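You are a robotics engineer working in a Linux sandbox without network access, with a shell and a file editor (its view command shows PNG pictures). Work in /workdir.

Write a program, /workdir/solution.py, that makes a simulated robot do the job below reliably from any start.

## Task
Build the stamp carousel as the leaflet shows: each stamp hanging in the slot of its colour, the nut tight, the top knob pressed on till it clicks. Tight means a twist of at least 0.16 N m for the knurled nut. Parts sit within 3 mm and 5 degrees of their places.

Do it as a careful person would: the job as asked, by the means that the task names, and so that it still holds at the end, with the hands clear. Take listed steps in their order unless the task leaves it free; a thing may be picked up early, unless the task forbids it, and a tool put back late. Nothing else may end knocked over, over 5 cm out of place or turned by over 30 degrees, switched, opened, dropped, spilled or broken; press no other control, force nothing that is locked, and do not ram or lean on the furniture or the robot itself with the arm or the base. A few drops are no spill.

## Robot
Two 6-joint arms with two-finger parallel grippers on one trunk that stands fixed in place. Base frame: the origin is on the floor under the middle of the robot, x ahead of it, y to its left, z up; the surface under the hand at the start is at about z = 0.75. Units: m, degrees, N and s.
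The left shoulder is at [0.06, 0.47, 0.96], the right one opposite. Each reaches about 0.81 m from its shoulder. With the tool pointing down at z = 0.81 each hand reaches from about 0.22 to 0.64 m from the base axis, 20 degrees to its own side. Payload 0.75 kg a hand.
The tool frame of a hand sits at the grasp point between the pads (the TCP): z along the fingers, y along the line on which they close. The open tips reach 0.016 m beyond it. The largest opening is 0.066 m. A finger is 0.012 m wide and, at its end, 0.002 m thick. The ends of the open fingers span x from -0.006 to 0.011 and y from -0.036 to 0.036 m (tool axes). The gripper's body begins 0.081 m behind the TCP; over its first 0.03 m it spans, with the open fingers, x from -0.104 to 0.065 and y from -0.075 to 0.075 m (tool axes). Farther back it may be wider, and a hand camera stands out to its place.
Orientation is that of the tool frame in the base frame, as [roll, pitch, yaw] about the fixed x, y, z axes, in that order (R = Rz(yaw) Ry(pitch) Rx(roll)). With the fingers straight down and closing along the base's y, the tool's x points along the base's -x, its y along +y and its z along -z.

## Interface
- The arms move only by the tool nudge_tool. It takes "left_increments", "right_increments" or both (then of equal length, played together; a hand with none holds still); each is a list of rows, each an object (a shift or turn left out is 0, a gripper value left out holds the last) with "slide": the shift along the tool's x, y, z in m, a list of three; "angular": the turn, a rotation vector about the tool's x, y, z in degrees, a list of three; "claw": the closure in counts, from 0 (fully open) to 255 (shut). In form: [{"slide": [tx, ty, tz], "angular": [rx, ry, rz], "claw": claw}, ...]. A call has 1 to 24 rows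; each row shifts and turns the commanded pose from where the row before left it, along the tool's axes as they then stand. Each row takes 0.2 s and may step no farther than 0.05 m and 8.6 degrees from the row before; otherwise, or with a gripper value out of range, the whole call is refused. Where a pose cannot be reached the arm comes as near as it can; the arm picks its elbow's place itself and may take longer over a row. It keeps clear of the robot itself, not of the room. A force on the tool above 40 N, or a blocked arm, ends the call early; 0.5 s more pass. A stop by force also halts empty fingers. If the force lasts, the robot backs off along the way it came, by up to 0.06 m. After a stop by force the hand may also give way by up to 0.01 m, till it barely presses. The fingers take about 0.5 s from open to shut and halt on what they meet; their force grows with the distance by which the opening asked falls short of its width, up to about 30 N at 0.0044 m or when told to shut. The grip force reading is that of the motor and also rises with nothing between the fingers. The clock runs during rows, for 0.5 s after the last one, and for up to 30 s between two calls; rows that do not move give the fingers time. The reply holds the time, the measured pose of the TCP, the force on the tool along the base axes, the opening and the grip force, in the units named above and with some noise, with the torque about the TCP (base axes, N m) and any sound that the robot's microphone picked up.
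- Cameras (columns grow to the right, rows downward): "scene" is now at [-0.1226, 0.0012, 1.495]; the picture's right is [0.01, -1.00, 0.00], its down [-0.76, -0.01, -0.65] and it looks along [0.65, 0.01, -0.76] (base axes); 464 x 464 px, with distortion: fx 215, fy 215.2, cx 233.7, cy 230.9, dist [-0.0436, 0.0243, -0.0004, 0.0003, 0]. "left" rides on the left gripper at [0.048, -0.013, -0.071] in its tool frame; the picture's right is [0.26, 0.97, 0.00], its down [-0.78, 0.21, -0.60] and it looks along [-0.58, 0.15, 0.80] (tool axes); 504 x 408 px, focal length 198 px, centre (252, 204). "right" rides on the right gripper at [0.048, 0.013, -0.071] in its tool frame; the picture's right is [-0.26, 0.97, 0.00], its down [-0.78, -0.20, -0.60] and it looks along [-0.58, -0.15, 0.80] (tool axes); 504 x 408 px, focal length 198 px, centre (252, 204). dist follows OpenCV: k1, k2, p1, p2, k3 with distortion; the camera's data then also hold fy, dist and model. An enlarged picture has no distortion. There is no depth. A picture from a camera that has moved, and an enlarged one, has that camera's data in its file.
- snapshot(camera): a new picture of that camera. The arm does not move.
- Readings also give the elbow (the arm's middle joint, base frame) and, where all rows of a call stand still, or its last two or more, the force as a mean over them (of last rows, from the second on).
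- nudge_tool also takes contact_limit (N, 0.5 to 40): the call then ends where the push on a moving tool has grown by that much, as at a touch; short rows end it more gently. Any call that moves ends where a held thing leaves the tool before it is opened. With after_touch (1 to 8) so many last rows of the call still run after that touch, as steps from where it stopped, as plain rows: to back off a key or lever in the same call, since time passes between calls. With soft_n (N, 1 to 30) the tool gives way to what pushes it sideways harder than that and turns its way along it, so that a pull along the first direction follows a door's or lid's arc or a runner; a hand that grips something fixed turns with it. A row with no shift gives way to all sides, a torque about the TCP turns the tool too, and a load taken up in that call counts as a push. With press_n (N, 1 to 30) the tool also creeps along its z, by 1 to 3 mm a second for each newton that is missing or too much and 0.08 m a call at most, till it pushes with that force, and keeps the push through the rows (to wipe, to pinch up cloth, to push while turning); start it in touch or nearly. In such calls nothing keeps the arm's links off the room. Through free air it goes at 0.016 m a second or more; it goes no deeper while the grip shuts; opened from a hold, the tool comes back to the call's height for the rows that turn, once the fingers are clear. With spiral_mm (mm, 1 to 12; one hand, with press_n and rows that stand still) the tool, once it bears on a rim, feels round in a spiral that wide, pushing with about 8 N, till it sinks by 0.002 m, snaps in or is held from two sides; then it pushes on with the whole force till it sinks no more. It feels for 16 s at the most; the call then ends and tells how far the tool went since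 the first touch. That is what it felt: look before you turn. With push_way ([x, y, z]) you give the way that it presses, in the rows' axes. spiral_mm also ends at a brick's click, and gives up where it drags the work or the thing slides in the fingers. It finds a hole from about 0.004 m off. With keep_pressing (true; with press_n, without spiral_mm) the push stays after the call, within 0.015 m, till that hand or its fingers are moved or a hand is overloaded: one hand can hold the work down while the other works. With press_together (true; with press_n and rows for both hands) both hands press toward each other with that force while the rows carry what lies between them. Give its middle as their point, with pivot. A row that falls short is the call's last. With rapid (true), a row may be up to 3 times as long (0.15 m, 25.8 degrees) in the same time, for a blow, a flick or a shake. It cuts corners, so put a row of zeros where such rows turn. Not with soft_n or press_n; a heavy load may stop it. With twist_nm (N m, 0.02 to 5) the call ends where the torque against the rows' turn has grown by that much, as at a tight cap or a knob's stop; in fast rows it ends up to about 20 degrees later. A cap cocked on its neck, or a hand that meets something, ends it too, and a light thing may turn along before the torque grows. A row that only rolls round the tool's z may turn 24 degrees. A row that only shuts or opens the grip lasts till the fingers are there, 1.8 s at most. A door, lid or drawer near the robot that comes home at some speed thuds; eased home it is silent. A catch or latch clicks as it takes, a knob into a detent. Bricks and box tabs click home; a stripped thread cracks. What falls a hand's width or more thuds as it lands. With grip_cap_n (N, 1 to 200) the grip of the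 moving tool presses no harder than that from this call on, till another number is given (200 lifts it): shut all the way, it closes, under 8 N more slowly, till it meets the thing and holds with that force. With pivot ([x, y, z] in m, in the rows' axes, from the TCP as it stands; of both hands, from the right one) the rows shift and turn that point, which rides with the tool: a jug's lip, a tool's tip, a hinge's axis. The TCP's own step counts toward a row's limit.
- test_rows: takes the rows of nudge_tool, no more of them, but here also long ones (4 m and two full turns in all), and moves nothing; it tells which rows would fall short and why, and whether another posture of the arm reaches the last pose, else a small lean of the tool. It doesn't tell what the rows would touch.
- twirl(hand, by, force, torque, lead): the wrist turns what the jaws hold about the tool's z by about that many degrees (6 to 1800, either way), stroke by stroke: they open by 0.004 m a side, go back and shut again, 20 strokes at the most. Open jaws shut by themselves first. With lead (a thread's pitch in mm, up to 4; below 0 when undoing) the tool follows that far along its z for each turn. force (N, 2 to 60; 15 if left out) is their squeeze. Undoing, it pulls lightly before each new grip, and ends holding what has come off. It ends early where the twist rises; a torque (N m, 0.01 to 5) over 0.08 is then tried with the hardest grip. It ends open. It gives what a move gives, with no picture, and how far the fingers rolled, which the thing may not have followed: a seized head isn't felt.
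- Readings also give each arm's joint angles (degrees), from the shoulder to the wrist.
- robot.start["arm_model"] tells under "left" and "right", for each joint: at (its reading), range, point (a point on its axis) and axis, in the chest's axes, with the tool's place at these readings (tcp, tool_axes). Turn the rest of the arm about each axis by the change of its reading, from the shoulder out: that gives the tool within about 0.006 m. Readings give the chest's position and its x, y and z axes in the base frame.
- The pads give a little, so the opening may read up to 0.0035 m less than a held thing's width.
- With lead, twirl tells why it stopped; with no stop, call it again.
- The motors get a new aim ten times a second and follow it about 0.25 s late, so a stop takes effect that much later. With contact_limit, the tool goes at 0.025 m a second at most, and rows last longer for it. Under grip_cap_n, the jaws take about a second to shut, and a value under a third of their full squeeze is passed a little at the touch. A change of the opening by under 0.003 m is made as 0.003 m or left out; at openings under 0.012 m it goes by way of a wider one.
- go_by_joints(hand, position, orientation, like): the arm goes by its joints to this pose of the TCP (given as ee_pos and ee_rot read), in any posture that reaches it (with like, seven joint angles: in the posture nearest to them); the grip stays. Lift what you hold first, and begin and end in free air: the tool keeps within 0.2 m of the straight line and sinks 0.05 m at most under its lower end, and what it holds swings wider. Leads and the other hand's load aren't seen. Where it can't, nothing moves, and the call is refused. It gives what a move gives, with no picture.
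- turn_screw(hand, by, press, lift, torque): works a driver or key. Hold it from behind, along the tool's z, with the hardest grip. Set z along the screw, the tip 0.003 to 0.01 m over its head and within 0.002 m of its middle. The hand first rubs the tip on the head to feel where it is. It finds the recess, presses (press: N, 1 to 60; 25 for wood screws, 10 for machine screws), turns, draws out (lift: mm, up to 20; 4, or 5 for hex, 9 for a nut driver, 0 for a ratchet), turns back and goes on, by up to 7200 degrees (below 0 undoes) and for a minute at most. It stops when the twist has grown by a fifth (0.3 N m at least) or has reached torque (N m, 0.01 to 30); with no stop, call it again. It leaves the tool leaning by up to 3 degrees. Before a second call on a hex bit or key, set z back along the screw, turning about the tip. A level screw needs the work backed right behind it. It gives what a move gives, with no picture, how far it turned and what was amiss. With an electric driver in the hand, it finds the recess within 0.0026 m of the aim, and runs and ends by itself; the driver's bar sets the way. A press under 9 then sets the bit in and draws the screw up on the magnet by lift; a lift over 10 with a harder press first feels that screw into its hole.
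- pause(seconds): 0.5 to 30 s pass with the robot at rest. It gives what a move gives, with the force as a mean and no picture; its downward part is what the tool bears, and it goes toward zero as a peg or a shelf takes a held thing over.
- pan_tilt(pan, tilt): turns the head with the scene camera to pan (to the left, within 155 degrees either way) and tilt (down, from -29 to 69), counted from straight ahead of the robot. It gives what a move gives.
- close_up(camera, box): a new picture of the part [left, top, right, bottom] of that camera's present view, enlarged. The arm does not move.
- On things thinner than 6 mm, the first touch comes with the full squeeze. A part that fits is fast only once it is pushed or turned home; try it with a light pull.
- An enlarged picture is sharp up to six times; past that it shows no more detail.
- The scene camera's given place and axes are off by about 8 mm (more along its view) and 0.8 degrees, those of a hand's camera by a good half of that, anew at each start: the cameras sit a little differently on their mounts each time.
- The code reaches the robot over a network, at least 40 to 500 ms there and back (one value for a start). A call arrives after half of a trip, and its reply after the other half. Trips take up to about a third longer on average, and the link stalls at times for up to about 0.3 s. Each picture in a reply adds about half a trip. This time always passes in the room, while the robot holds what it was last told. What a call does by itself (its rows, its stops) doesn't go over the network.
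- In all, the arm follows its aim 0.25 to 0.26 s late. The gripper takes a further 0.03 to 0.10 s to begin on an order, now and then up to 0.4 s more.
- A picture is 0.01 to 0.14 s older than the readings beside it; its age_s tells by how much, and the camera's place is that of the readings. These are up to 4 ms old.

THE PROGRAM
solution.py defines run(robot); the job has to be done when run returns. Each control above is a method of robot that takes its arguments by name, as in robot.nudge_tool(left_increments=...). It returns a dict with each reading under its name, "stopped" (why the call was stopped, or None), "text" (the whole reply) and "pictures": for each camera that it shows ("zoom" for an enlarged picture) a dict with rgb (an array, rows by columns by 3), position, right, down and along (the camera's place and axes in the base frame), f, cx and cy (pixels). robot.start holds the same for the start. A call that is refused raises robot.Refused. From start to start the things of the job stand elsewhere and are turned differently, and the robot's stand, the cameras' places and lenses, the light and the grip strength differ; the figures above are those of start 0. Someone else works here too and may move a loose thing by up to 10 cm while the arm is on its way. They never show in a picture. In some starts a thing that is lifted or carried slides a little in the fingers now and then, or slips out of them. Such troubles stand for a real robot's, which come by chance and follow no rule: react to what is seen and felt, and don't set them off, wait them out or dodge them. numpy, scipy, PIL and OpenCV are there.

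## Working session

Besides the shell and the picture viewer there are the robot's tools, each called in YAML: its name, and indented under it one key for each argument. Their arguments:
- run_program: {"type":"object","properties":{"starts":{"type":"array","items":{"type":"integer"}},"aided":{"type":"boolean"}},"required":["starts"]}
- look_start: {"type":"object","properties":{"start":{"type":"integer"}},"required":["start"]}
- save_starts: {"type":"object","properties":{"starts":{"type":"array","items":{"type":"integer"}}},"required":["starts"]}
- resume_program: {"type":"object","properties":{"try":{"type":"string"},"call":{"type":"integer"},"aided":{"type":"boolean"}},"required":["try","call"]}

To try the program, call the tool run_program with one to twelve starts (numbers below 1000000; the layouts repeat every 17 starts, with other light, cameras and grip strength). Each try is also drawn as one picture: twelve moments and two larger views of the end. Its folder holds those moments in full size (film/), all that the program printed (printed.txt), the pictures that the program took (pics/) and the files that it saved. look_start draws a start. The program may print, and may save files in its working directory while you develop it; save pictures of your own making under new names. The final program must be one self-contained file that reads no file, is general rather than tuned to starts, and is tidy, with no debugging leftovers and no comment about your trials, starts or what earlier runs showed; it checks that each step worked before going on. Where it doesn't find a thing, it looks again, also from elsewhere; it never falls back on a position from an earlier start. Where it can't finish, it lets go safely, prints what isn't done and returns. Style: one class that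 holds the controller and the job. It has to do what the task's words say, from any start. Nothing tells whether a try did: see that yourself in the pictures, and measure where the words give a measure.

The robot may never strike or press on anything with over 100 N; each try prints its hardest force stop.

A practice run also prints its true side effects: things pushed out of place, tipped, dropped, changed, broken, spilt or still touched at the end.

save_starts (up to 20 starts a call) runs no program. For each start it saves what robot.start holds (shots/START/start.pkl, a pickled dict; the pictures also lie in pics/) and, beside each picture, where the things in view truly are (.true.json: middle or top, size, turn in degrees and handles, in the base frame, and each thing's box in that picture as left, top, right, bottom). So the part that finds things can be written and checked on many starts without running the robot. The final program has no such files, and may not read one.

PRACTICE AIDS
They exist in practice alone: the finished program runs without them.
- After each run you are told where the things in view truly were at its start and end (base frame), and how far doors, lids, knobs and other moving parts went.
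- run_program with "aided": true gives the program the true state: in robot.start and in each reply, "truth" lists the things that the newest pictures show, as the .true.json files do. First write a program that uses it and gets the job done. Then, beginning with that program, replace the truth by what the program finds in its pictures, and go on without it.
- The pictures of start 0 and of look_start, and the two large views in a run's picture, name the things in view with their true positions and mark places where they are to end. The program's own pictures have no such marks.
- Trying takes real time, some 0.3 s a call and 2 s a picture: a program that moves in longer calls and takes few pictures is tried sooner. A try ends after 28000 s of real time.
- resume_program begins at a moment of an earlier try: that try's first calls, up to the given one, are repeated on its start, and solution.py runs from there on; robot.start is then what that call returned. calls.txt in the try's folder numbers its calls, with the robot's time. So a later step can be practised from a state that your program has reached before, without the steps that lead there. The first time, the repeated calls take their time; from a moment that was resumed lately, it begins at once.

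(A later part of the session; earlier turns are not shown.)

```bash
cd /workdir; cat dev/src/70_job.py
```

```text
    # ------------------------------------------------------------------ parts on the post

    def seat_of(self, name):
        """Where a part of the stack comes to rest."""
        below = self.STACK[:self.STACK.index(name)]
        return self.things["foot"].position + UP * (self.DOME * MM + sum(self.shapes[part].height for part in below))

    def tip(self):
        return self.things["foot"].position + UP * self.shapes["foot"].height

    def shift_foot(self, shift):
        for name, thing in self.things.items():
            if name == "foot" or thing.place in ("post", "slot"):
                self.things[name] = self.moved(thing, shift * [1, 1, 0])

    def foot_stays(self):
        """Whether the scene camera shows the foot where it is thought to be; if not, its new place is noted."""
        parts = [self.things["foot"]] + [self.make_thing(name + " rim", self.seat_of(name)) for name in self.DISCS
                                         if self.things[name].place == "post"]
        view, step = self.look(self.head, self.middle(parts[0]), 0.19), 1.5 * MM
        shifts = self.grid(0.12, step).reshape(-1, 3)
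        scores = np.mean([self.evidence(view, part, shifts, step) for part in parts], axis=0)
        if scores.max() < max(scores[np.linalg.norm(shifts, axis=1) < 8 * MM].max() + 0.06, 0.25):
            return True
        self.shift_foot(shifts[scores.argmax()])
        return False

    def worker(self, kind, source, point, least=0):
        """The arm for work at point(arm) and its tilt: the one nearer the source, unless that has to tilt much."""
        tilts = {arm.name: self.tilt_for(arm, kind, point(arm), least) for arm in self.arms}
        arm = self.nearer(source)
        if tilts[arm.name] > max(self.EASY_TILT, min(tilts.values()) + 6):
            arm = self.other(arm)
        return arm, tilts[arm.name]

    def find_tip(self, arm, tilt):
        """The post's flat top as this arm's camera sees it from two sides, found along with the uppermost part."""
        views, post = [], self.make_thing("post", self.tip(), "foot")
        self.open_to(arm, self.OPENING)
        for aside in (0.02, -0.02):
            pose = self.pose(arm, post.position + UP * 0.03, self.bare(tilt, 16 * MM))
            self.travel(arm, self.within_reach(arm, self.shifted(pose, pose.rotation[:, 1] * aside)))
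            views.append(self.close_look(arm, post, 0.014))
        parts = [post] + [self.things[name] for name in self.STACK[3:] if self.things[name].place == "post"][-1:]
        flat = self.grid(10 * MM, MM / 2).reshape(-1, 3)
        shifts = np.vstack([flat + UP * rise * MM for rise in (-3, -1.5, 0, 1.5, 3)])
        top = post.position + np.vstack([self.circle(radius * MM, 0)[0] for radius in (1, 2.2)])
        scores = sum(self.evidence(view, part, shifts, MM / 2, True) for view, part in product(views, parts))
        scores -= 0.3 * sum(self.mottle(view, top + shifts[:, None]) for view in views)
        fits = [self.fit(views, self.moved(post, shifts[k]), (2, 2, 1), reaches=(0.7, 0.5, 0.5))
                for k in np.argsort(-scores)[:4]]
        post = max(fits, key=lambda fit: self.explained(views, fit))
        if post.quality < 0.22:
            raise RuntimeError("the post is not where it was")
        self.shift_foot(post.position - self.tip())
        return post.position

    def enter(self, arm, tip, depth):
        """Turns the held part down over the tip of the post, feeling around if it does not go on."""
        self.travel(arm, self.pose(arm, tip + UP * 8 * MM, arm.held, 15), margin=0.012)
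        if not self.foot_stays():
            raise RuntimeError("the foot has moved")
        around = [radius * np.array([np.cos(angle), np.sin(angle), 0]) for radius, count in ((0, 2), (1.2, 6), (2.4, 9))
                  for angle in np.arange(count) * 2 * np.pi / count]
        for offset in around:
            point = tip + offset * MM
            self.measure_hold(arm)
            self.move(arm, self.pose(arm, point + UP * 3 * MM, arm.held, 15), pace=4 * MM, tolerance=(0.5, 1.5))
            poses = [self.pose(arm, point + UP * height, arm.held, turn)
                     for height, turn in zip(np.linspace(2 * MM, -depth, 8), np.linspace(12, -15, 8))]
            self.follow(arm, poses)
            miss = self.measure_hold(arm).position - tip
            if miss[2] < -depth / 2 and np.hypot(*miss[:2]) < 5 * MM:
                return point
            self.move(arm, self.pose(arm, point + UP * 5 * MM, arm.held), pace=4 * MM)
        raise RuntimeError(f"the {arm.held.thing.name} does not go onto the post")

    def find_on_post(self, arm, name, tilt):
        """Looks for a part on the post, at its seat and above. Returns how far above its seat it is, or None."""
        thing, seat = self.things[name], self.seat_of(name)
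        guess = Record(**{**vars(thing), "position": seat, "rotation": self.upright(thing.rotation)})
        self.open_to(arm, self.OPENING)
        self.travel(arm, self.viewpoint(arm, self.middle(guess), max(tilt, 20), 0, 0.08, 0.018))
        view = self.close_look(arm, guess, 0.02)
        heights, fits = np.arange(0, min(self.tip()[2] - seat[2], 0.06) + 4 * MM, 2 * MM), []
        for radius in (2 * MM, 10 * MM):
            best = max((self.search([view], self.moved(guess, UP * height), radius, yaws=self.yaws(guess))
                        for height in heights), key=lambda trial: trial.score)
            fits.append(self.fit([view], best, (1, 1, 3), (2, 2, 3 * (name in self.DISCS))))
            if fits[0].quality > 0.6:
                break
        found = self.likeliest([view], fits)
        if found.quality < 0.4:
            thing.place = "lost"
            return None
        self.shift_foot(found.position - seat)
        found.place, self.things[name] = "post", found
        return found.position[2] - seat[2]

    def bring(self, name, depth):
        """Fetches a part of the stack and starts it on the post. Returns the arm, its tilt and the post's tip."""
        self.ready(name)
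        if np.hypot(*(self.things[name].position - self.tip())[:2]) < 0.015:
            self.shift_foot(self.things[name].position - self.tip())
            raise RuntimeError(f"the {name} is on the post already")
        arm, tilt = self.worker(name, self.things[name].position, lambda arm: self.tip() + UP * 8 * MM)
        tip = self.find_tip(arm, tilt)
        self.fetch(arm, name, tilt)
        return arm, tilt, self.enter(arm, tip, depth)

    def height_on_post(self, name):
        """How far above its seat a part is that was last seen at the post, or None if it is not on it."""
        thing = self.things[name]
        if np.hypot(*(thing.position - self.tip())[:2]) > 0.02:
            return None
        arm = self.nearer(self.tip())
        return self.find_on_post(arm, name, self.tilt_for(arm, thing.kind, self.seat_of(name)))

    def thread(self, name, stop=0.0):
        """Puts a part over the post and lets it down to its seat, or to stop metres above."""
        if name == "large disc":
            self.make_room(self.things["foot"].position, (self.DISCS[name].rim + 12) * MM, name, self.right)
        height = self.height_on_post(name)
        if height is None or height > stop + self.DOWN:
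            arm, tilt, tip = self.bring(name, 7 * MM)
            palm = (arm.held.point[2] + 0.074) / -arm.held.up[2]
            bottom = max(self.seat_of(name)[2] + (stop - 3 * MM if stop else MM), tip[2] - palm)
            self.move(arm, self.pose(arm, np.r_[tip[:2], bottom], arm.held), pace=6 * MM)
            self.release(arm, "post", max(tip[2] + 0.03 - bottom - self.shapes[name].height, 0.03))
            self.things[name].position = self.seat_of(name)
            height = self.find_on_post(arm, name, tilt)
        if height is None or height > stop + self.DOWN:
            raise RuntimeError(f"the {name} is not down on the post")

    def twist(self, arm):
        """The torque with which the wrist turns the held part clockwise about the vertical."""
        axis = self.reading(arm)[1][:, 2]
        return np.dot(self.state[arm.name + "_torque"], axis) / axis[2]

    def stroke(self, arm, hold, path, first, last, push=0.0):
        """Turns the hand about the vertical from first to last, with the hold at the point path(turn)."""
        turns = np.linspace(first, last, int(abs(last - first) / (4 if push else 8)) + 2)[1:]
        self.follow(arm, [self.pose(arm, path(turn), hold, turn) for turn in turns], push=push)

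    def tighten(self, name):
        """Puts the nut on and screws it down, stroke by stroke, until the wrist feels it go tight."""
        self.thread(name, self.THREAD * MM)
        arm, nut = self.nearer(self.tip()), self.things[name]
        sweep = 75 if self.tilt_for(arm, name, nut.position) == 0 else 45
        grip = self.grip(name, self.tilt_for(arm, name, nut.position + UP * 5 * MM, turn=sweep))
        width, home = self.GRIPS[name][0] * MM + self.PLAY, nut.position
        self.open_to(arm, width)
        self.travel(arm, self.within_reach(arm, self.pose(arm, nut.position + UP * 0.025, grip, sweep)))
        for _ in range(int(self.THREAD / self.PITCH * 360 / sweep)):
            nut = self.confirm([self.close_look(arm, nut)], nut, 3 * MM) or self.lose(self.things[name])
            self.shift_foot(nut.position - self.tip())
            self.things[name] = nut
            self.move(arm, self.pose(arm, nut.position - UP * MM, grip, sweep), pace=4 * MM, tolerance=(1.2, 2.5))
            self.open_to(arm, 0)
            if not self.grips(arm, nut):
                raise RuntimeError("the fingers do not get hold of the nut")
            tight = self.screw(arm, nut, home, sweep)
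            self.open_to(arm, width)
            if tight:
                self.move(arm, self.within_reach(arm, self.shifted(self.present(arm, grip.point), UP * 0.03)))
                if nut.position[2] > self.seat_of(name)[2] + 4 * MM:
                    raise RuntimeError("the nut jams above its seat")
                return
            nut = self.moved(nut, -UP * self.PITCH * MM * sweep / 180)
            self.stroke(arm, grip, lambda _: nut.position, -sweep, sweep)
        raise RuntimeError("the nut does not go tight")

    def screw(self, arm, nut, home, sweep):
        """One stroke with the nut in the fingers, which also keeps the foot from creeping away from home.

        Notes the twists that it feels, and returns whether three of the latest were those of a tight nut.
        """
        hold = self.hold_on(arm, nut)
        start = self.present(arm, hold.point).point
        way = np.clip((home - nut.position) / 2, -6 * MM, 6 * MM) * [1, 1, 0] - UP * self.PITCH * MM * sweep / 180

        def path(turn):
            return start + way * (sweep - turn) / (2 * sweep)

        def felt(rise, latest):
            """How many of the latest twists lay this far above that of the free nut."""
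            return sum(twist - min(np.median(self.twists[:12]), 0.1) >= rise for twist in self.twists[-latest:])

        turn, tight = sweep, False
        while turn > -sweep and not tight:
            snug = felt(self.TIGHT / 2, 2)
            step = min(5 if felt(self.TIGHT, 1) else 10 if snug else 15, turn + sweep)
            self.stroke(arm, hold, path, turn, turn - step, 10 if snug else 4)
            turn -= step
            self.twists.append(self.twist(arm))
            tight = felt(self.TIGHT, 1) and felt(self.TIGHT, 8) >= 3
        self.follow(arm, [self.present(arm, hold.point)], rest=1)
        return tight

    def press_on(self, name):
        """Puts the knob on the post and presses harder and harder until it clicks."""
        height = self.height_on_post(name)
        if height is None or not self.clicked:
            self.clicked = False
            if height is None:
                arm, tilt, _ = self.bring(name, 4 * MM)
            else:
                arm = self.nearer(self.tip())
                tilt = self.tilt_for(arm, name, self.tip())
                self.pick(arm, name, tilt, 0)
            spot = arm.held.thing.position[:2]
            for push in (4, 8, 12, 16, 20, 24, 28, 32):
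                if not self.clicked:
                    self.follow(arm, [self.pose(arm, np.r_[spot, arm.held.thing.position[2]], arm.held)], 4, push)
            self.release(arm, "post", 0.04)
            height = self.find_on_post(arm, name, tilt)
        if height is None or height > self.DOWN or not self.clicked:
            raise RuntimeError(f"the {name} has not clicked on")

    # ------------------------------------------------------------------ stamps

    def hanging(self, disc, slot, radius=None):
        """Where the base of a stamp is that hangs in a slot, at its seat or radius mm from the post."""
        return self.slot_point(disc, slot, radius or self.DISCS[disc.kind].seat) - UP * self.SHOULDER * MM

    def shoulder_of(self, stamp):
        """The middle of the underside of a stamp's cap."""
        return stamp.position + stamp.rotation[:, 2] * self.SHOULDER * MM

    def bearing_of(self, arm, disc, slot):
        """The angle in degrees from the side of the disc that faces the arm to a slot, anticlockwise."""
        way, front = self.hanging(disc, slot) - disc.position, arm.shoulder - disc.position
        return np.angle(complex(*way[:2]) / complex(*front[:2]), deg=True)

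    def turn_disc(self, disc):
        """Notes a new pose of a disc, and of the stamps that hang in it."""
        before, self.things[disc.name] = self.things[disc.name], disc
        turn = disc.rotation @ before.rotation.T
        for colour in self.DISCS[disc.name].colours:
            stamp = self.things[colour]
            if stamp.place == "slot":
                stamp.position = disc.position + turn @ (stamp.position - before.position)
                stamp.rotation = turn @ stamp.rotation

    def measure_disc(self, view, name):
        """Finds a disc on the post in a picture, and notes how it has turned and where the foot is."""
        known = self.things[name]
        for radius in (7 * MM, 0.025):
            guesses = known, self.search([view], known, radius, yaws=self.yaws(known))
            disc = self.likeliest([view], [self.fit([view], guess, (3, 3, 1), (2, 2, 3)) for guess in guesses])
            if disc.quality > 0.5:
                break
        if disc.quality < 0.35:
            raise RuntimeError(f"the {name} is not in its place")
        self.name_slots([view], disc)
        self.shift_foot(disc.position - known.position)
        self.turn_disc(disc)
        return disc

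    def check_slots(self, arm, name, tilt):
        """Looks at a disc from above. Returns the slots whose stamps are missing or off their seats."""
        centre, model = self.things[name].position, self.DISCS[name]
        front = self.unit((arm.shoulder - centre) * [1, 1, 0])
        self.open_to(arm, self.OPENING)
        for turn in (0, 35):
            self.travel(arm, self.viewpoint(arm, centre + front * 0.025, tilt, turn, 0.1, 0.02))
            view = self.close_look(arm, self.things[name], 0.012)
            disc, missed = self.measure_disc(view, name), []
            for slot, colour in enumerate(model.colours):
                if self.things[colour].place in ("slot", "lost") and abs(self.bearing_of(arm, disc, slot)) < 100:
                    seat, stamp = self.slot_point(disc, slot, model.seat), self.make_thing("stamp", UP, colour, "slot")
                    stamp.position, stamp.rotation = seat - disc.rotation[:, 2] * self.SHOULDER * MM, disc.rotation
                    outward = self.unit(self.slot_point(disc, slot, model.rim) - seat)
                    guesses = [self.search([view], self.moved(stamp, outward * out * MM), 2 * MM)
                               for out in range(0, 16, 3)]
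                    stamp = self.fit([view], max(guesses, key=lambda guess: guess.score), (2, 2, 0.5))
                    if stamp.quality - self.mismatch([view], stamp) > 0.35:
                        self.things[colour] = stamp
                    elif self.things[colour].place == "slot":
                        missed.append(self.things[colour])
            if not missed:
                break
        for stamp in missed:
            stamp.place = "lost"
        stamps = [self.things[colour] for colour in model.colours]
        return [slot for slot, stamp in enumerate(stamps) if stamp.place != "slot"
                or np.hypot(*(self.shoulder_of(stamp) - self.slot_point(disc, slot, model.seat))[:2]) > 2 * MM]

    def swing(self, arm, disc, slot, angle):
        """Takes the held stamp to the end of its slot, turns the disc with it by angle degrees and sets it down."""
        seat, poses, turned = self.DISCS[disc.name].seat, [], Record(**vars(disc))
        self.move(arm, self.pose(arm, self.hanging(disc, slot, seat - 1) + UP * self.LIFT, arm.held), pace=3 * MM)
        for share in np.linspace(0, 1, int(abs(angle) / 6) + 2):
            turned.rotation = disc.rotation @ self.spin(UP * angle * DEG * share)
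            poses.append(self.pose(arm, self.hanging(turned, slot, seat - 0.7) + UP * self.LIFT, arm.held))
        self.follow(arm, poses, rest=1)
        self.turn_disc(turned)
        self.move(arm, self.shifted(poses[-1], -UP * (self.LIFT + MM)), pace=2 * MM)
        self.release(arm, "slot", 0.03)
        stamp = self.things[self.DISCS[disc.name].colours[slot]]
        stamp.position, stamp.rotation = self.hanging(turned, slot), np.eye(3)

    def slide_in(self, arm, name, slot, tilt):
        """Fetches a slot's stamp and brings its neck into the mouth of the slot."""
        model = self.DISCS[name]
        colour = model.colours[slot]
        mouth = self.hanging(self.things[name], slot, model.rim + 20)
        self.make_room(mouth, self.shapes["stamp"].radius + 2 * MM, colour, arm)
        self.fetch(arm, colour, tilt)

        def at(radius):
            return self.pose(arm, self.hanging(self.things[name], slot, radius) + UP * lift, arm.held)

        for lift in self.LIFT + np.array([0, 2.5, -2.5]) * MM:
            self.travel(arm, self.shifted(at(model.rim + 20), UP * 0.045), margin=0.01)
            self.measure_disc(self.close_look(arm, self.things[name]), name)
            if abs(self.bearing_of(arm, self.things[name], slot)) > 60:
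                raise RuntimeError(f"the {name} has turned")
            self.measure_hold(arm)
            self.move(arm, at(model.rim + 20))
            self.move(arm, at(model.rim + 8), pace=5 * MM, tolerance=(0.8, 2))
            self.move(arm, at(model.rim - 6), pace=3 * MM)
            if np.hypot(*(self.measure_hold(arm).position - self.things[name].position)[:2]) < (model.rim - 2) * MM:
                return
            self.move(arm, at(model.rim + 20), pace=5 * MM)
        raise RuntimeError(f"the {colour} stamp does not go into its slot")

    def hang(self, name):
        """Sees to the open slot that is nearest to the arm. Returns whether all six stamps are on their seats."""
        model, centre = self.DISCS[name], self.seat_of(name) + UP * (self.PLATE - self.SHOULDER) * MM + UP * self.LIFT
        arm, tilt = self.worker("stamp", self.stock, lambda arm: centre + self.unit(
            (arm.shoulder - centre) * [1, 1, 0]) * 0.75 * model.seat * MM, least=8)
        open_slots = self.check_slots(arm, name, tilt)
        if not open_slots:
            return True
        bearings = [self.bearing_of(arm, self.things[name], slot) for slot in range(6)]
        slot = min(open_slots, key=lambda slot: abs(bearings[slot]))
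        rest = [other for other in open_slots if other != slot]
        if abs(bearings[slot]) > 42:
            rest, way = [slot], np.sign(bearings[slot])
            slot = max((other for other in range(6) if abs(bearings[other]) <= 42),
                       key=lambda other: way * bearings[other])
        if self.things[model.colours[slot]].place == "slot":
            self.pick(arm, model.colours[slot], tilt, 3 * MM)
        else:
            self.slide_in(arm, name, slot, tilt)
        disc, angle = self.things[name], 0
        if rest:
            ahead = min((((other - slot + 2.5) % 6 - 2.5) for other in rest), key=abs)
            angle = -np.sign(ahead) * 30 - self.bearing_of(arm, disc, slot)
        self.swing(arm, disc, slot, angle)
        return False

    def make_room(self, centre, radius, spared, taker):
        """Moves aside the loose parts that reach into a level circle or above it."""
        for name in list(self.things):
            if self.things[name].place == "desk" and name not in ("foot", spared):
                x, y, reach, top = self.cylinders(self.things[name]).T
                inside = np.hypot(x - centre[0], y - centre[1]) < reach + radius + 4 * MM
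                if np.any(inside & (top > centre[2] - 4 * MM)):
                    self.shift_aside(name, taker, 8)

    # ------------------------------------------------------------------ the job

    def recover(self):
        """Empties the hands safely after a step has gone wrong."""
        for arm in self.arms:
            if arm.held:
                self.empty(arm)
            elif self.tool(arm)[0][2] < self.DESK + self.shapes["foot"].height + 0.03:
                self.open_to(arm, min(arm.width + self.PLAY, self.OPENING) if arm.width > 0.01 else 0.03)
                self.move(arm, self.within_reach(arm, self.shifted(self.present(arm, np.zeros(3)), UP * 0.04)))
        for arm in self.arms:
            self.park(arm)
        if self.done:
            self.foot_stays()

    def empty(self, arm):
        """Leaves the held part on the post or in a slot if it is there, and else on a free spot of the desk."""
        thing = arm.held.thing
        aside = np.hypot(*(thing.position - self.tip())[:2])
        discs = [self.things[name] for name, model in self.DISCS.items() if thing.name in model.colours]
        if not self.grips(arm, thing):
            self.release(arm, "lost", 0.04)
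        elif aside < 5 * MM and thing.position[2] < self.tip()[2] - 3 * MM:
            self.release(arm, "lost", self.tip()[2] + 0.03 - thing.position[2])
        elif discs and aside < (self.DISCS[discs[0].name].rim - 3) * MM and thing.position[2] < discs[0].position[2]:
            self.release(arm, "slot", 0.03)
        else:
            if discs and thing.position[2] < discs[0].position[2] and aside < (self.DISCS[discs[0].name].rim + 19) * MM:
                outward = self.unit((thing.position - self.tip()) * [1, 1, 0])
                self.move(arm, self.shifted(self.present(arm, arm.held.point), outward * 0.022))
            tilt = int(np.degrees(np.arctan2(-arm.held.up[0], -arm.held.up[2])))
            spot = self.free_spot(thing, 0.7 * arm.shoulder[1], [(arm, np.clip(tilt, 0, 30))])
            self.put_down(arm, spot, None if -10 < tilt < 45 else 0)

    def attempt(self, step, name, tries=7):
        """Runs a step, and again after putting things right whenever it goes wrong."""
        for left in range(tries, 0, -1):
            try:
                if left < tries:
                    self.recover()
                return step(name)
            except self.troubles as trouble:
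                self.note(trouble)
                if left == 1:
                    raise

    @staticmethod
    def note(trouble):
        print(f"Trouble: {trouble}.")

    def fill(self, name):
        if not any(self.attempt(self.hang, name) for _ in range(20)):
            raise RuntimeError(f"the stamps do not stay in the {name}")

    def prepare(self, _):
        """Starts afresh: calibrates the arms and cameras and finds all parts."""
        self.things, self.trays, self.pegs = {}, [], []
        for eye in (*self.arms, self.head):
            eye.errors[:] = 0
        for arm in self.arms:
            self.anchor(arm)
        self.calibrate()
        self.find_small_parts()
        self.survey = []

    def work(self):
        """Goes through the leaflet's steps, and says which of them are left if one cannot be done."""
        steps = [("find", self.prepare, "parts", 3), ("thread", self.thread, "short sleeve", 7),
                 ("thread", self.thread, "large disc", 7), ("fill", self.fill, "large disc", 1),
                 ("thread", self.thread, "long sleeve", 7), ("thread", self.thread, "small disc", 7),
                 ("fill", self.fill, "small disc", 1), ("thread", self.thread, "washer", 7),
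                 ("tighten", self.tighten, "nut", 7), ("press on", self.press_on, "knob", 7)]
        try:
            for _, *step in steps[self.done:]:
                self.attempt(*step)
                self.done += 1
            print("The carousel is built.")
        except self.troubles:
            print("Not done:", "; ".join(f"{verb} the {name}" for verb, _, name, _ in steps[self.done:]))
        try:
            self.attempt(lambda _: self.recover(), "hands", 3)
        except self.troubles:
            print("The hands could not be put away.")
```

```bash
cd /workdir; ls runs/043_start190 runs/043_start202; cat runs/043_start190/printed.txt | tail -20; head -90 runs/043_start190/calls.txt | cut -c1-160; ls runs/043_start190/pics | head -30
```

```text
runs/043_start190:
calls.txt
film
film.png
pics
printed.txt
solution.py

runs/043_start202:
calls.txt
film
film.png
pics
printed.txt
solution.py
    ~~~~~~~~~~~~~~~~~~~~~~~~~^^
  File "solution.py", line 2178, in work
    self.attempt(*step)
    ~~~~~~~~~~~~^^^^^^^
  File "solution.py", line 2144, in attempt
    return step(name)
  File "solution.py", line 2165, in prepare
    self.calibrate()
    ~~~~~~~~~~~~~~^^
  File "solution.py", line 1090, in calibrate
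    self.name_parts(marks)
    ~~~~~~~~~~~~~~~^^^^^^^
  File "solution.py", line 1158, in name_parts
    views = self.seeing(self.survey, thing)
  File "solution.py", line 1019, in seeing
    middle = self.middle(thing)
  File "solution.py", line 763, in middle
    return thing.position + thing.rotation[:, 2] * self.shapes[thing.kind].height / 2
           ^^^^^^^^^^^^^^
AttributeError: 'types.SimpleNamespace' object has no attribute 'position'
1 0.9 s go_by_joints
2 1.9 s go_by_joints
3 7.3 s nudge_tool
4 13.0 s nudge_tool
5 13.2 s close_up
6 13.6 s close_up
7 14.0 s close_up
8 14.4 s close_up
9 14.8 s close_up
10 21.8 s nudge_tool
11 22.1 s snapshot
12 22.7 s close_up
13 25.5 s nudge_tool
14 25.8 s snapshot
15 26.3 s close_up
16 29.4 s nudge_tool
17 29.7 s snapshot
18 30.2 s close_up
19 33.1 s nudge_tool
20 33.4 s snapshot
21 34.0 s close_up
22 37.1 s nudge_tool
23 37.4 s snapshot
24 37.9 s close_up
25 41.3 s nudge_tool
26 41.6 s snapshot
27 42.1 s close_up
28 45.5 s nudge_tool
29 45.8 s snapshot
30 46.3 s close_up
31 49.4 s nudge_tool
32 49.7 s snapshot
33 50.2 s close_up
34 54.3 s nudge_tool
35 54.5 s snapshot
36 55.0 s close_up
37 57.8 s nudge_tool
38 58.0 s snapshot
39 58.6 s close_up
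40 61.9 s nudge_tool
41 62.2 s snapshot
42 62.7 s close_up
43 67.6 s nudge_tool
44 72.9 s nudge_tool
45 73.2 s snapshot
46 74.0 s close_up
47 77.0 s nudge_tool
48 77.2 s snapshot
49 77.8 s close_up
50 80.9 s nudge_tool
51 81.2 s snapshot
52 81.8 s close_up
53 84.7 s nudge_tool
54 85.0 s snapshot
55 85.6 s close_up
56 89.2 s nudge_tool
57 89.5 s snapshot
58 90.1 s close_up
59 93.2 s nudge_tool
60 93.5 s snapshot
61 94.2 s close_up
62 97.3 s nudge_tool
63 97.6 s snapshot
64 98.3 s close_up
65 101.4 s nudge_tool
66 101.7 s snapshot
67 102.3 s close_up
68 106.8 s nudge_tool
69 107.0 s snapshot
70 107.7 s close_up
71 110.2 s nudge_tool
72 110.5 s snapshot
73 111.0 s close_up
74 114.4 s nudge_tool
75 114.7 s snapshot
76 115.2 s close_up
77 121.0 s nudge_tool
78 122.2 s nudge_tool
000_left.json
000_left.png
000_right.json
000_right.png
000_scene.json
000_scene.png
007_zoom.json
007_zoom.png
008_zoom.json
008_zoom.png
009_zoom.json
009_zoom.png
010_zoom.json
010_zoom.png
011_zoom.json
011_zoom.png
014_left.json
014_left.png
015_zoom.json
015_zoom.png
017_left.json
017_left.png
018_zoom.json
018_zoom.png
021_left.json
021_left.png
022_zoom.json
022_zoom.png
024_left.json
024_left.png
```

```bash
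cd /workdir; cat dev/src/30_vision.py
```

```text
    # ------------------------------------------------------------------ pictures

    def make_view(self, eye, picture):
        """A picture with its camera's calibrated place and the parts as they stood when it was taken."""
        view = Record(eye=eye, rgb=picture["rgb"], maps={}, f=picture["f"],
                      things=[Record(**vars(thing)) for thing in self.things.values()],
                      centre=np.array([picture["cx"], picture["cy"]]),
                      given=(np.array(picture["position"]),
                             self.frame([picture[key] for key in ("right", "down", "along")])))
        if eye is not self.head:
            rotation = view.given[1] @ eye.mount[1].T
            view.q = self.joints_at(eye, view.given[0] - rotation @ eye.mount[0], rotation, eye.q)
            view.width = eye.width
        self.place_camera(view)
        return view

    def place_camera(self, view):
        eye = view.eye
        if eye is self.head:
            view.tool, mount = (np.zeros(3), np.eye(3)), view.given
        else:
            view.tool, mount = self.tool(eye, view.q), eye.mount
        view.position = view.tool[0] + view.tool[1] @ (mount[0] + eye.errors[-6:-3])
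        view.rotation = view.tool[1] @ self.spin(eye.errors[-3:]) @ mount[1]

    @staticmethod
    def project(view, points):
        local = (points - view.position) @ view.rotation
        return view.centre + view.f * local[..., :2] / np.maximum(local[..., 2:], 1e-3)

    def look(self, eye, point=None, size=0.0):
        """A new picture; with points, enlarged so that it shows size metres around them."""
        if point is None:
            return self.make_view(eye, self.robot.snapshot(camera=eye.name)["pictures"][eye.name])
        whole = eye.lens
        if eye is not self.head:
            whole.q = eye.q
        self.place_camera(whole)
        extent = np.array(whole.rgb.shape[1::-1])
        around = size * np.vstack([np.eye(3), -np.eye(3)])
        corners = np.clip(self.project(whole, (np.reshape(point, (-1, 1, 3)) + around).reshape(-1, 3)), 0, extent)
        part = np.clip(np.max(np.ptp(corners, axis=0) / extent), 1 / 6, 1)
        middle = (corners.min(axis=0) + corners.max(axis=0)) / 2
        corner = np.clip(middle - part * extent / 2, 0, (1 - part) * extent)
        box = [int(round(value)) for value in np.r_[corner, corner + part * extent]]
        return self.make_view(eye, self.robot.close_up(camera=eye.name, box=box)["pictures"]["zoom"])

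    def layer(self, view, level):
        """The smoothed picture at 1 / 2**level of its size, and the size of its grain."""
        if not view.maps:
            self.studied.append(view)
            if len(self.studied) > 20:
                self.studied.pop(0).maps.clear()
        if ("layer", level) not in view.maps:
            image = view.rgb.astype(np.float32)
            if level:
                image = cv2.resize(image, None, fx=0.5 ** level, fy=0.5 ** level, interpolation=cv2.INTER_AREA)
            image = cv2.GaussianBlur(image, (0, 0), 0.7)
            grain = np.median(np.linalg.norm(image[::3, 2::3] - image[::3, :-2:3], axis=2)) / 2
            view.maps["layer", level] = image, 1.5 * grain + 0.5
        return view.maps["layer", level]

    def grain_map(self, view, level):
        """Strength and doubled direction of the picture's edges, as one complex number a pixel."""
        if ("edges", level) not in view.maps:
            image, grain = self.layer(view, level)
            slope = (cv2.Sobel(image, cv2.CV_32F, 1, 0) + 1j * cv2.Sobel(image, cv2.CV_32F, 0, 1)) / 8
            edges = (slope ** 2).sum(axis=2) / ((np.abs(slope) ** 2).sum(axis=2) + grain ** 2)
            edges[[0, -1]] = edges[:, [0, -1]] = 0
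            view.maps["edges", level] = edges.astype(np.complex64)
        return view.maps["edges", level]

    def colour_at(self, view, points, percentile=50):
        """The colour at these points, or None if too few of them are in sight."""
        seen = self.in_sight(view, points)
        if seen.sum() < 10:
            return None
        column, row = self.project(view, points[seen]).astype(int).T
        return np.percentile(view.rgb[row, column], percentile, axis=0) + 1

    def mottle(self, view, patches):
        """How much the colour varies within each patch of points, from 0 to 1."""
        pixels = self.project(view, patches).astype(np.float32) / 2 - 0.5
        colours = cv2.remap(self.layer(view, 1)[0], pixels, None, cv2.INTER_LINEAR, borderMode=cv2.BORDER_REPLICATE)
        spread = np.linalg.norm(colours.std(axis=1), axis=1)
        return spread / (spread + 10)

    @staticmethod
    def tint(colours):
        return (colours + 6) / (colours + 6).sum(axis=-1, keepdims=True)

    def paint(self, thing, count=24):
        """Points that show a thing's colour: on its top, or within that end if it is not upright."""
        radius, height = np.array(self.PAINT[thing.kind]) * MM
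        if thing.rotation[2, 2] < 0.7:
            radius, height = 0.7 * radius, height - 0.8 * radius
        angle = np.arange(count) * 2 * np.pi / count
        points = np.c_[radius * np.cos(angle), radius * np.sin(angle), [height] * count]
        return thing.position + points @ thing.rotation.T

    # ------------------------------------------------------------------ outlines

    @staticmethod
    def circle(radius, height, spacing=1.2 * MM, centre=(0, 0), span=(0, 2 * np.pi)):
        count = int(np.clip(radius * (span[1] - span[0]) / spacing, 6, 90))
        angle = span[0] + (np.arange(count) + 0.5) * (span[1] - span[0]) / count
        cos, sin, zero = np.cos(angle), np.sin(angle), np.zeros(count)
        return (np.c_[centre[0] + radius * cos, centre[1] + radius * sin, zero + height],
                np.c_[-sin, cos, zero])

    def make_shape(self, kind):
        """A part's bodies, the cylinders (radius, bottom, top) around them and all of it, and its fixed edges."""
        bodies, rings = self.PARTS[kind]
        sections = [np.array([(0, body[0][1]), *body, (0, body[-1][1])]) * MM for body in bodies]
        bulk = solids = np.reshape([(each[:, 0].max(), each[0, 1], each[-1, 1]) for each in sections], (-1, 3))
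        curves = [self.circle(radius * MM, height * MM) for radius, height in rings]
        through = list(curves)
        if kind in self.DISCS:
            disc, top = self.DISCS[kind], self.PLATE * MM
            rim, seat, slot = disc.rim * MM, disc.seat * MM, self.SLOT * MM
            along = np.linspace(seat + MM, rim - 4 * MM, 4)
            petal = [self.circle(disc.dot * MM, top, 2.5 * MM, (disc.ring * MM, 0)),
                     self.circle(rim, top, 5 * MM, span=(9 * MM / rim, np.pi / 3 - 9 * MM / rim)),
                     self.circle(slot, top, 2.5 * MM, (seat, 0), (np.pi / 2, 1.5 * np.pi))]
            petal += [(np.c_[along, [side] * 4, [top] * 4], np.tile([1.0, 0, 0], (4, 1))) for side in (-slot, slot)]
            bulk = np.vstack([solids, [rim, 0, top]])
            for k in range(6):
                turn = self.spin(UP * k * np.pi / 3).T
                curves += [(points @ turn, tangents @ turn) for points, tangents in petal]
                through += curves[1 - len(petal):]
        return Record(bodies=[self.make_body(section) for section in sections], solids=solids, bulk=bulk,
                      underside=[np.vstack(part) * [1, 1, 0] for part in zip(*through)] if "disc" in kind else None,
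                      curves=[np.vstack(part) for part in zip(*curves, np.zeros((2, 0, 3)))],
                      radius=max([*bulk[:, 0], *(radius * MM for radius, _ in rings)]),
                      height=solids[:, 2].max(initial=0))

    def make_tray(self):
        """A tray's shape: four lines along each side, with the normals of the faces that meet there."""
        lines, corner, top = [], np.r_[self.TRAY_SIZE, 0], self.RIM - self.DESK - MM / 2
        for out in np.array([(1.0, 0, 0), (-1, 0, 0), (0, 1, 0), (0, -1, 0)]):
            along = self.cross(UP, out)
            run = np.arange(8 * MM - abs(along @ corner), abs(along @ corner) - 7 * MM, 8 * MM)[:, None] * along
            for inset, height, *normals in ((0, 0, -UP, out), (0, top, out, UP), (self.WALL, top, UP, -out),
                                            (self.WALL, self.TRAY - self.DESK, -out, -UP)):
                lines.append((run + out * (corner - inset) + UP * height,
                              *(np.tile(way, (len(run), 1)) for way in (along, *normals)), np.zeros(len(run), bool)))
        body = Record(section=np.zeros((0, 2)), circles=[np.concatenate(part) for part in zip(*lines)])
        return Record(bodies=[body], solids=[], bulk=[], underside=None, curves=np.zeros((2, 0, 3)),
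                      radius=np.hypot(*corner[:2]), height=0)

    def make_body(self, section):
        """The circles at the corners of a section, with the normals of the faces that meet there."""
        sides, circles = self.unit(np.diff(section, axis=0)), []
        for corner, before, after in zip(section[1:-1], sides, sides[1:]):
            points, tangents = self.circle(*corner, 1.5 * MM)
            normals = [self.cross(tangents, UP) * rise - UP * flare for flare, rise in (before, after)]
            circles.append((points, tangents, *normals, np.full(len(points), before @ after < np.cos(38 * DEG))))
        return Record(section=section, circles=[np.concatenate(part) for part in zip(*circles)])

    @staticmethod
    def behind(points, eye, solids):
        """Which of the points one of these cylinders hides from the eye."""
        ray = eye - points
        rise = np.where(np.abs(ray[:, 2]) < 1e-9, 1e-9, ray[:, 2])
        nearest = -(points[:, :2] * ray[:, :2]).sum(axis=1) / np.maximum((ray[:, :2] ** 2).sum(axis=1), 1e-12)
        hidden = np.zeros(len(points), bool)
        inset = 0.3 * MM
        for radius, bottom, top in solids:
            enter, leave = np.sort([(level - points[:, 2]) / rise for level in (bottom + inset, top - inset)], axis=0)
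            enter, leave = np.maximum(enter, 0), np.minimum(leave, 1)
            closest = points[:, :2] + np.clip(nearest, enter, leave)[:, None] * ray[:, :2]
            hidden |= (enter < leave) & (np.linalg.norm(closest, axis=1) < radius - inset)
        return hidden

    def body_outline(self, body, eye):
        """Points and tangents of the edges and of the silhouette that an eye sees of a convex turned body."""
        points, tangents, below, above, sharp = body.circles
        below, above = (((eye - points) * normal).sum(axis=1) > 0 for normal in (below, above))
        seen = (below ^ above) | (below & sharp)
        curves, distance = [(points[seen], tangents[seen])], np.hypot(*eye[:2]) + 1e-9
        for (radius, height), (flare, rise) in zip(body.section[1:-2], np.diff(body.section[1:-1], axis=0)):
            cosine = (radius + flare * (eye[2] - height) / rise) / distance
            count = min(round(np.hypot(flare, rise) * distance / np.linalg.norm(eye) / (1.5 * MM)), 45)
            for side in (-1, 1) if count and abs(cosine) < 1 else ():
                angle = np.arctan2(eye[1], eye[0]) + side * np.arccos(cosine)
                outward = np.array([np.cos(angle), np.sin(angle), 0])
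                line, shares = outward * flare + UP * rise, (np.arange(count)[:, None] + 0.5) / count
                curves.append((outward * radius + UP * height + shares * line, np.tile(self.unit(line), (count, 1))))
        return [np.vstack(part) for part in zip(*curves)]

    def outline(self, shape, eye):
        """Points and tangents of the edges that an eye sees of a shape, all in the shape's axes."""
        if shape.underside and eye[2] < 0:
            return shape.underside
        outlines, curves = [self.body_outline(body, eye) for body in shape.bodies] + [shape.curves], []
        for number, (points, tangents) in enumerate(outlines):
            seen = ~self.behind(points, eye, [solid for other, solid in enumerate(shape.solids) if other != number])
            curves.append((points[seen], tangents[seen]))
        return [np.vstack(part) for part in zip(*curves)]

    def in_sight(self, view, points):
        """Which points lie in the picture and not behind the camera's own fingers."""
        pixels = self.project(view, points)
        seen = np.all((pixels > 3) & (pixels < np.array(view.rgb.shape[1::-1]) - 3), axis=1)
        seen &= (points - view.position) @ view.rotation[:, 2] > 0.02
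        if view.eye is self.head:
            return seen
        eye = (view.position - view.tool[0]) @ view.tool[1]
        ends = (points - view.tool[0]) @ view.tool[1]
        for side in (-1, 1):
            normals = self.FINGER[:, :3] * [1, side, 1]
            bounds = self.FINGER[:, 3] * MM + self.FINGER[:, 1] * view.width / 2
            room, speed = bounds - normals @ eye, (ends - eye) @ normals.T
            reach = room / np.where(np.abs(speed) < 1e-9, 1e-9, speed)
            enter = np.where(speed < 0, reach, 0).max(axis=1)
            leave = np.where(speed >= 0, reach, 1).min(axis=1)
            seen &= enter >= np.minimum(leave, 1)
        return seen

    def visible(self, view, thing, points):
        """Which points of the thing are in sight and behind no other part."""
        seen = self.in_sight(view, points)
        ray = self.middle(thing) - view.position
        for other in view.things:
            shape, lever = self.shapes[other.kind], self.middle(other) - view.position
            aside = np.linalg.norm(self.cross(lever, self.unit(ray)))
            reach = sum(np.hypot(each.radius, each.height / 2) for each in (shape, self.shapes[thing.kind]))
            if other.name != thing.name and other.place != "lost" and aside < reach:
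                seen &= ~self.behind((points - other.position) @ other.rotation,
                                     (view.position - other.position) @ other.rotation, shape.bulk)
        return seen

    def middle(self, thing):
        return thing.position + thing.rotation[:, 2] * self.shapes[thing.kind].height / 2

    def contour(self, view, thing):
        """The thing's visible edge points, and the direction in which each is measured."""
        points, tangents = self.outline(self.shapes[thing.kind], (view.position - thing.position) @ thing.rotation)
        points = thing.position + points @ thing.rotation.T
        across = self.unit(self.cross(points - view.position, tangents @ thing.rotation.T))
        return points, across

    def edges(self, view, thing, reach):
        """Finds the picture's edges within reach of the thing's outline.

        Returns how each moves with the thing's shift and turn, its offset, its strength and the pixel size.
        """
        points, across = self.contour(view, thing)
        seen = self.visible(view, thing, points)
        if seen.sum() < 8:
            return None
        points, across = points[seen], across[seen]
        normal = (across @ view.rotation)[:, :2]
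        pixel = (points - view.position) @ view.rotation[:, 2] * np.linalg.norm(normal, axis=1) / view.f
        normal = self.unit(normal)
        size = np.median(pixel)
        reach = max(reach, 1.6 * size)
        level = int(np.clip(np.log2(reach / size / 3), 0, 3))
        image, grain = self.layer(view, level)
        steps = np.linspace(-1.2, 1.2, 25) * reach
        spots = (self.project(view, points)[:, None] + steps[:, None] * (normal / pixel[:, None])[:, None]) / 2 ** level
        profile = sum(cv2.remap(image, (spots - 0.5 + side * normal[:, None, ::-1] * [1, -1]).astype(np.float32), None,
                                cv2.INTER_CUBIC, borderMode=cv2.BORDER_REPLICATE) for side in (-1, 0, 1)) / 3
        step = steps[1] - steps[0]
        slope = np.linalg.norm(profile[:, 2:] - profile[:, :-2], axis=2) * (pixel * 2 ** level / (2 * step))[:, None]
        before, peak, after = slope[:, :-2], slope[:, 1:-1], slope[:, 2:]
        merit = (peak >= before) * (peak > after) * peak / (peak + 3 * grain) * np.exp(-(steps[2:-2] / reach) ** 2)
        best = np.arange(len(points)), merit.argmax(axis=1)
        before, peak, after = before[best], peak[best], after[best]
        fraction = np.clip((after - before) / (2 * (2 * peak - before - after) + 1e-9), -1, 1)
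        offset = steps[2:-2][best[1]] + step * fraction
        strength = (merit[best] > 0) * peak ** 2 / (peak ** 2 + grain ** 2)
        return np.c_[across, self.cross(points - thing.position, across)], offset, strength, size

    def fit(self, views, thing, shift=(3, 3, 0.5), turn=(0, 0, 0), reaches=(2.0, 1.2, 0.7, 0.6), axes=np.eye(3)):
        """A copy of the thing, moved onto its edges. It may shift and turn by about so many mm and degrees."""
        found = Record(**vars(thing))
        both = np.kron(np.eye(2), axes)
        prior = both / (np.r_[np.array(shift) * MM, np.array(turn) * DEG] + 1e-6) ** 2 @ both.T
        for reach in np.array(reaches) * MM:
            sightings = [self.edges(view, found, reach) for view in views]
            used = [view for view, edges in zip(views, sightings) if edges]
            sightings = [edges for edges in sightings if edges]
            if not sightings:
                found.quality = found.support = 0
                return found
            rows, offset, strength = (np.concatenate(part) for part in list(zip(*sightings))[:3])
            pixel = np.concatenate([np.full(len(edges[1]), edges[3]) for edges in sightings])
            moved = np.r_[found.position - thing.position, self.angle_of(found.rotation @ thing.rotation.T)]
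            scale, step = np.maximum(0.35 * reach, 0.5 * pixel), np.zeros(6)
            for _ in range(4):
                weight = strength / (1 + ((offset - rows @ step) / scale) ** 2) ** 2 / (3 * scale) ** 2
                step = np.linalg.solve((rows.T * weight) @ rows + prior, rows.T @ (weight * offset) - prior @ moved)
            found.position, found.rotation = found.position + step[:3], self.spin(step[3:]) @ found.rotation
        found.support = len(offset)
        found.quality = np.average([self.match(view, found) for view in used],
                                   weights=[len(edges[1]) for edges in sightings])
        return found

    def match(self, view, thing):
        return self.evidence(view, thing, np.zeros((1, 3)), 0.7 * MM, True)[0]

    def evidence(self, view, thing, shifts, step, masked=False):
        """How well the thing's outline matches the picture at each of these shifts, from -1 to 1."""
        points, across = self.contour(view, thing)
        pick = np.flatnonzero(self.visible(view, thing, points)) if masked else np.arange(len(points))
        if len(pick) < 8:
            return np.zeros(len(shifts))
        pick = pick[np.linspace(0, len(pick) - 1, min(len(pick), 110)).astype(int)]
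        normal = across[pick] @ view.rotation
        normal = normal[:, 0] - 1j * normal[:, 1]
        local = ((points[pick] - view.position) @ view.rotation).astype(np.float32)
        level = int(np.clip(np.log2(step * view.f / max(local[:, 2].mean(), 0.02)) + 0.2, 0, 3))
        edges = self.grain_map(view, level)
        moved = (shifts @ view.rotation).astype(np.float32)
        scale = np.float32(view.f / 2 ** level) / np.maximum(local[:, 2] + moved[:, 2:], np.float32(0.02))
        column, row = (np.clip((local[:, k] + moved[:, k:k + 1]) * scale + np.float32(view.centre[k] / 2 ** level),
                               0, edges.shape[1 - k] - 1).astype(np.int32) for k in (0, 1))
        pattern = ((normal / np.abs(normal)) ** 2 / len(pick)).astype(np.complex64)
        return (edges.ravel()[row * edges.shape[1] + column] @ pattern).real

    @staticmethod
    def grid(radius, step):
        line = np.arange(-round(radius / step), round(radius / step) + 1) * step
        return np.stack([*np.meshgrid(line, line, indexing="ij"), np.zeros((len(line),) * 2)], axis=-1)

    @staticmethod
    def make_thing(kind, position, name=None, place="desk", **more):
        return Record(kind=kind, name=name or kind, position=np.array(position, float), rotation=np.eye(3),
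                      quality=0, support=0, place=place, **more)

    @staticmethod
    def moved(thing, shift):
        return Record(**{**vars(thing), "position": thing.position + shift})

    def resting(self, kind, spot, level, lean=0.0, yaw=0.0, name=None):
        """A part on a surface, its middle above the spot and its top leaning by lean toward the bearing yaw."""
        thing = self.make_thing(kind, [0, 0, 0], name)
        thing.rotation = self.spin(UP * yaw) @ self.spin([0, lean, 0])
        lowest = min((body.section @ [-abs(np.sin(lean)), np.cos(lean)]).min() for body in self.shapes[kind].bodies)
        thing.position = np.r_[spot - self.middle(thing)[:2], level - lowest]
        return thing

    def sweep(self, views, model, low, high, count, step=1.5 * MM, taken=()):
        """The best places in a rectangle of the desk for a part that rests at the origin, clear of taken things."""
        shape = self.shapes[model.kind]
        distance = min(np.linalg.norm(view.position - np.r_[(low + high) / 2, self.DESK]) for view in views)
        patch = self.grid(min(0.09 * distance, np.max(high - low) / 2), step)
        pitch = len(patch) * step
        centres = [np.arange(low[k] + pitch / 2, high[k] + pitch / 2, pitch) for k in (0, 1)]
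        scores = np.zeros((len(centres[0]), len(centres[1]), *patch.shape[:2]), np.float32)
        for i, j in np.ndindex(*scores.shape[:2]):
            thing = self.moved(model, [centres[0][i], centres[1][j], 0])
            spots = self.middle(thing) + patch.reshape(-1, 3)
            total, seen = np.zeros(len(spots)), np.zeros(len(spots))
            for view in views:
                inside = self.in_sight(view, spots)
                if inside.any():
                    total[inside] += np.maximum(self.evidence(view, thing, patch.reshape(-1, 3)[inside], step), 0) ** 3
                    seen += inside
            scores[i, j] = np.cbrt(total / np.maximum(seen, 1)).reshape(patch.shape[:2])
        scores = scores.transpose(0, 2, 1, 3).reshape(len(centres[0]) * len(patch), -1)
        origin = np.array([centres[0][0], centres[1][0], 0]) + patch[0, 0]
        for other in taken:
            i, j = (self.middle(other) - origin)[:2] / step
            cv2.circle(scores, (int(j), int(i)), int((self.shapes[other.kind].radius + shape.radius / 2) / step), 0, -1)
        places = []
        for _ in range(count):
            i, j = np.unravel_index(scores.argmax(), scores.shape)
            places.append(self.moved(model, origin + [i * step, j * step, 0]))
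            places[-1].score = scores[i, j]
            cv2.circle(scores, (int(j), int(i)), int(min(shape.radius, 20 * MM) / step), 0, -1)
        return places

    def search(self, views, thing, radius, step=1.0 * MM, yaws=(0,)):
        """A copy of the thing at its best match within radius, turned by one of the yaws."""
        shifts = self.grid(radius, step).reshape(-1, 3)
        best = Record(score=-1)
        for yaw in yaws:
            trial = Record(**vars(thing))
            trial.rotation = self.spin(UP * yaw) @ thing.rotation
            scores = np.mean([self.evidence(view, trial, shifts, step, radius < 12 * MM) for view in views], axis=0)
            trial.position, trial.score = thing.position + shifts[scores.argmax()], scores.max()
            best = max(best, trial, key=lambda found: found.score)
        return best
```

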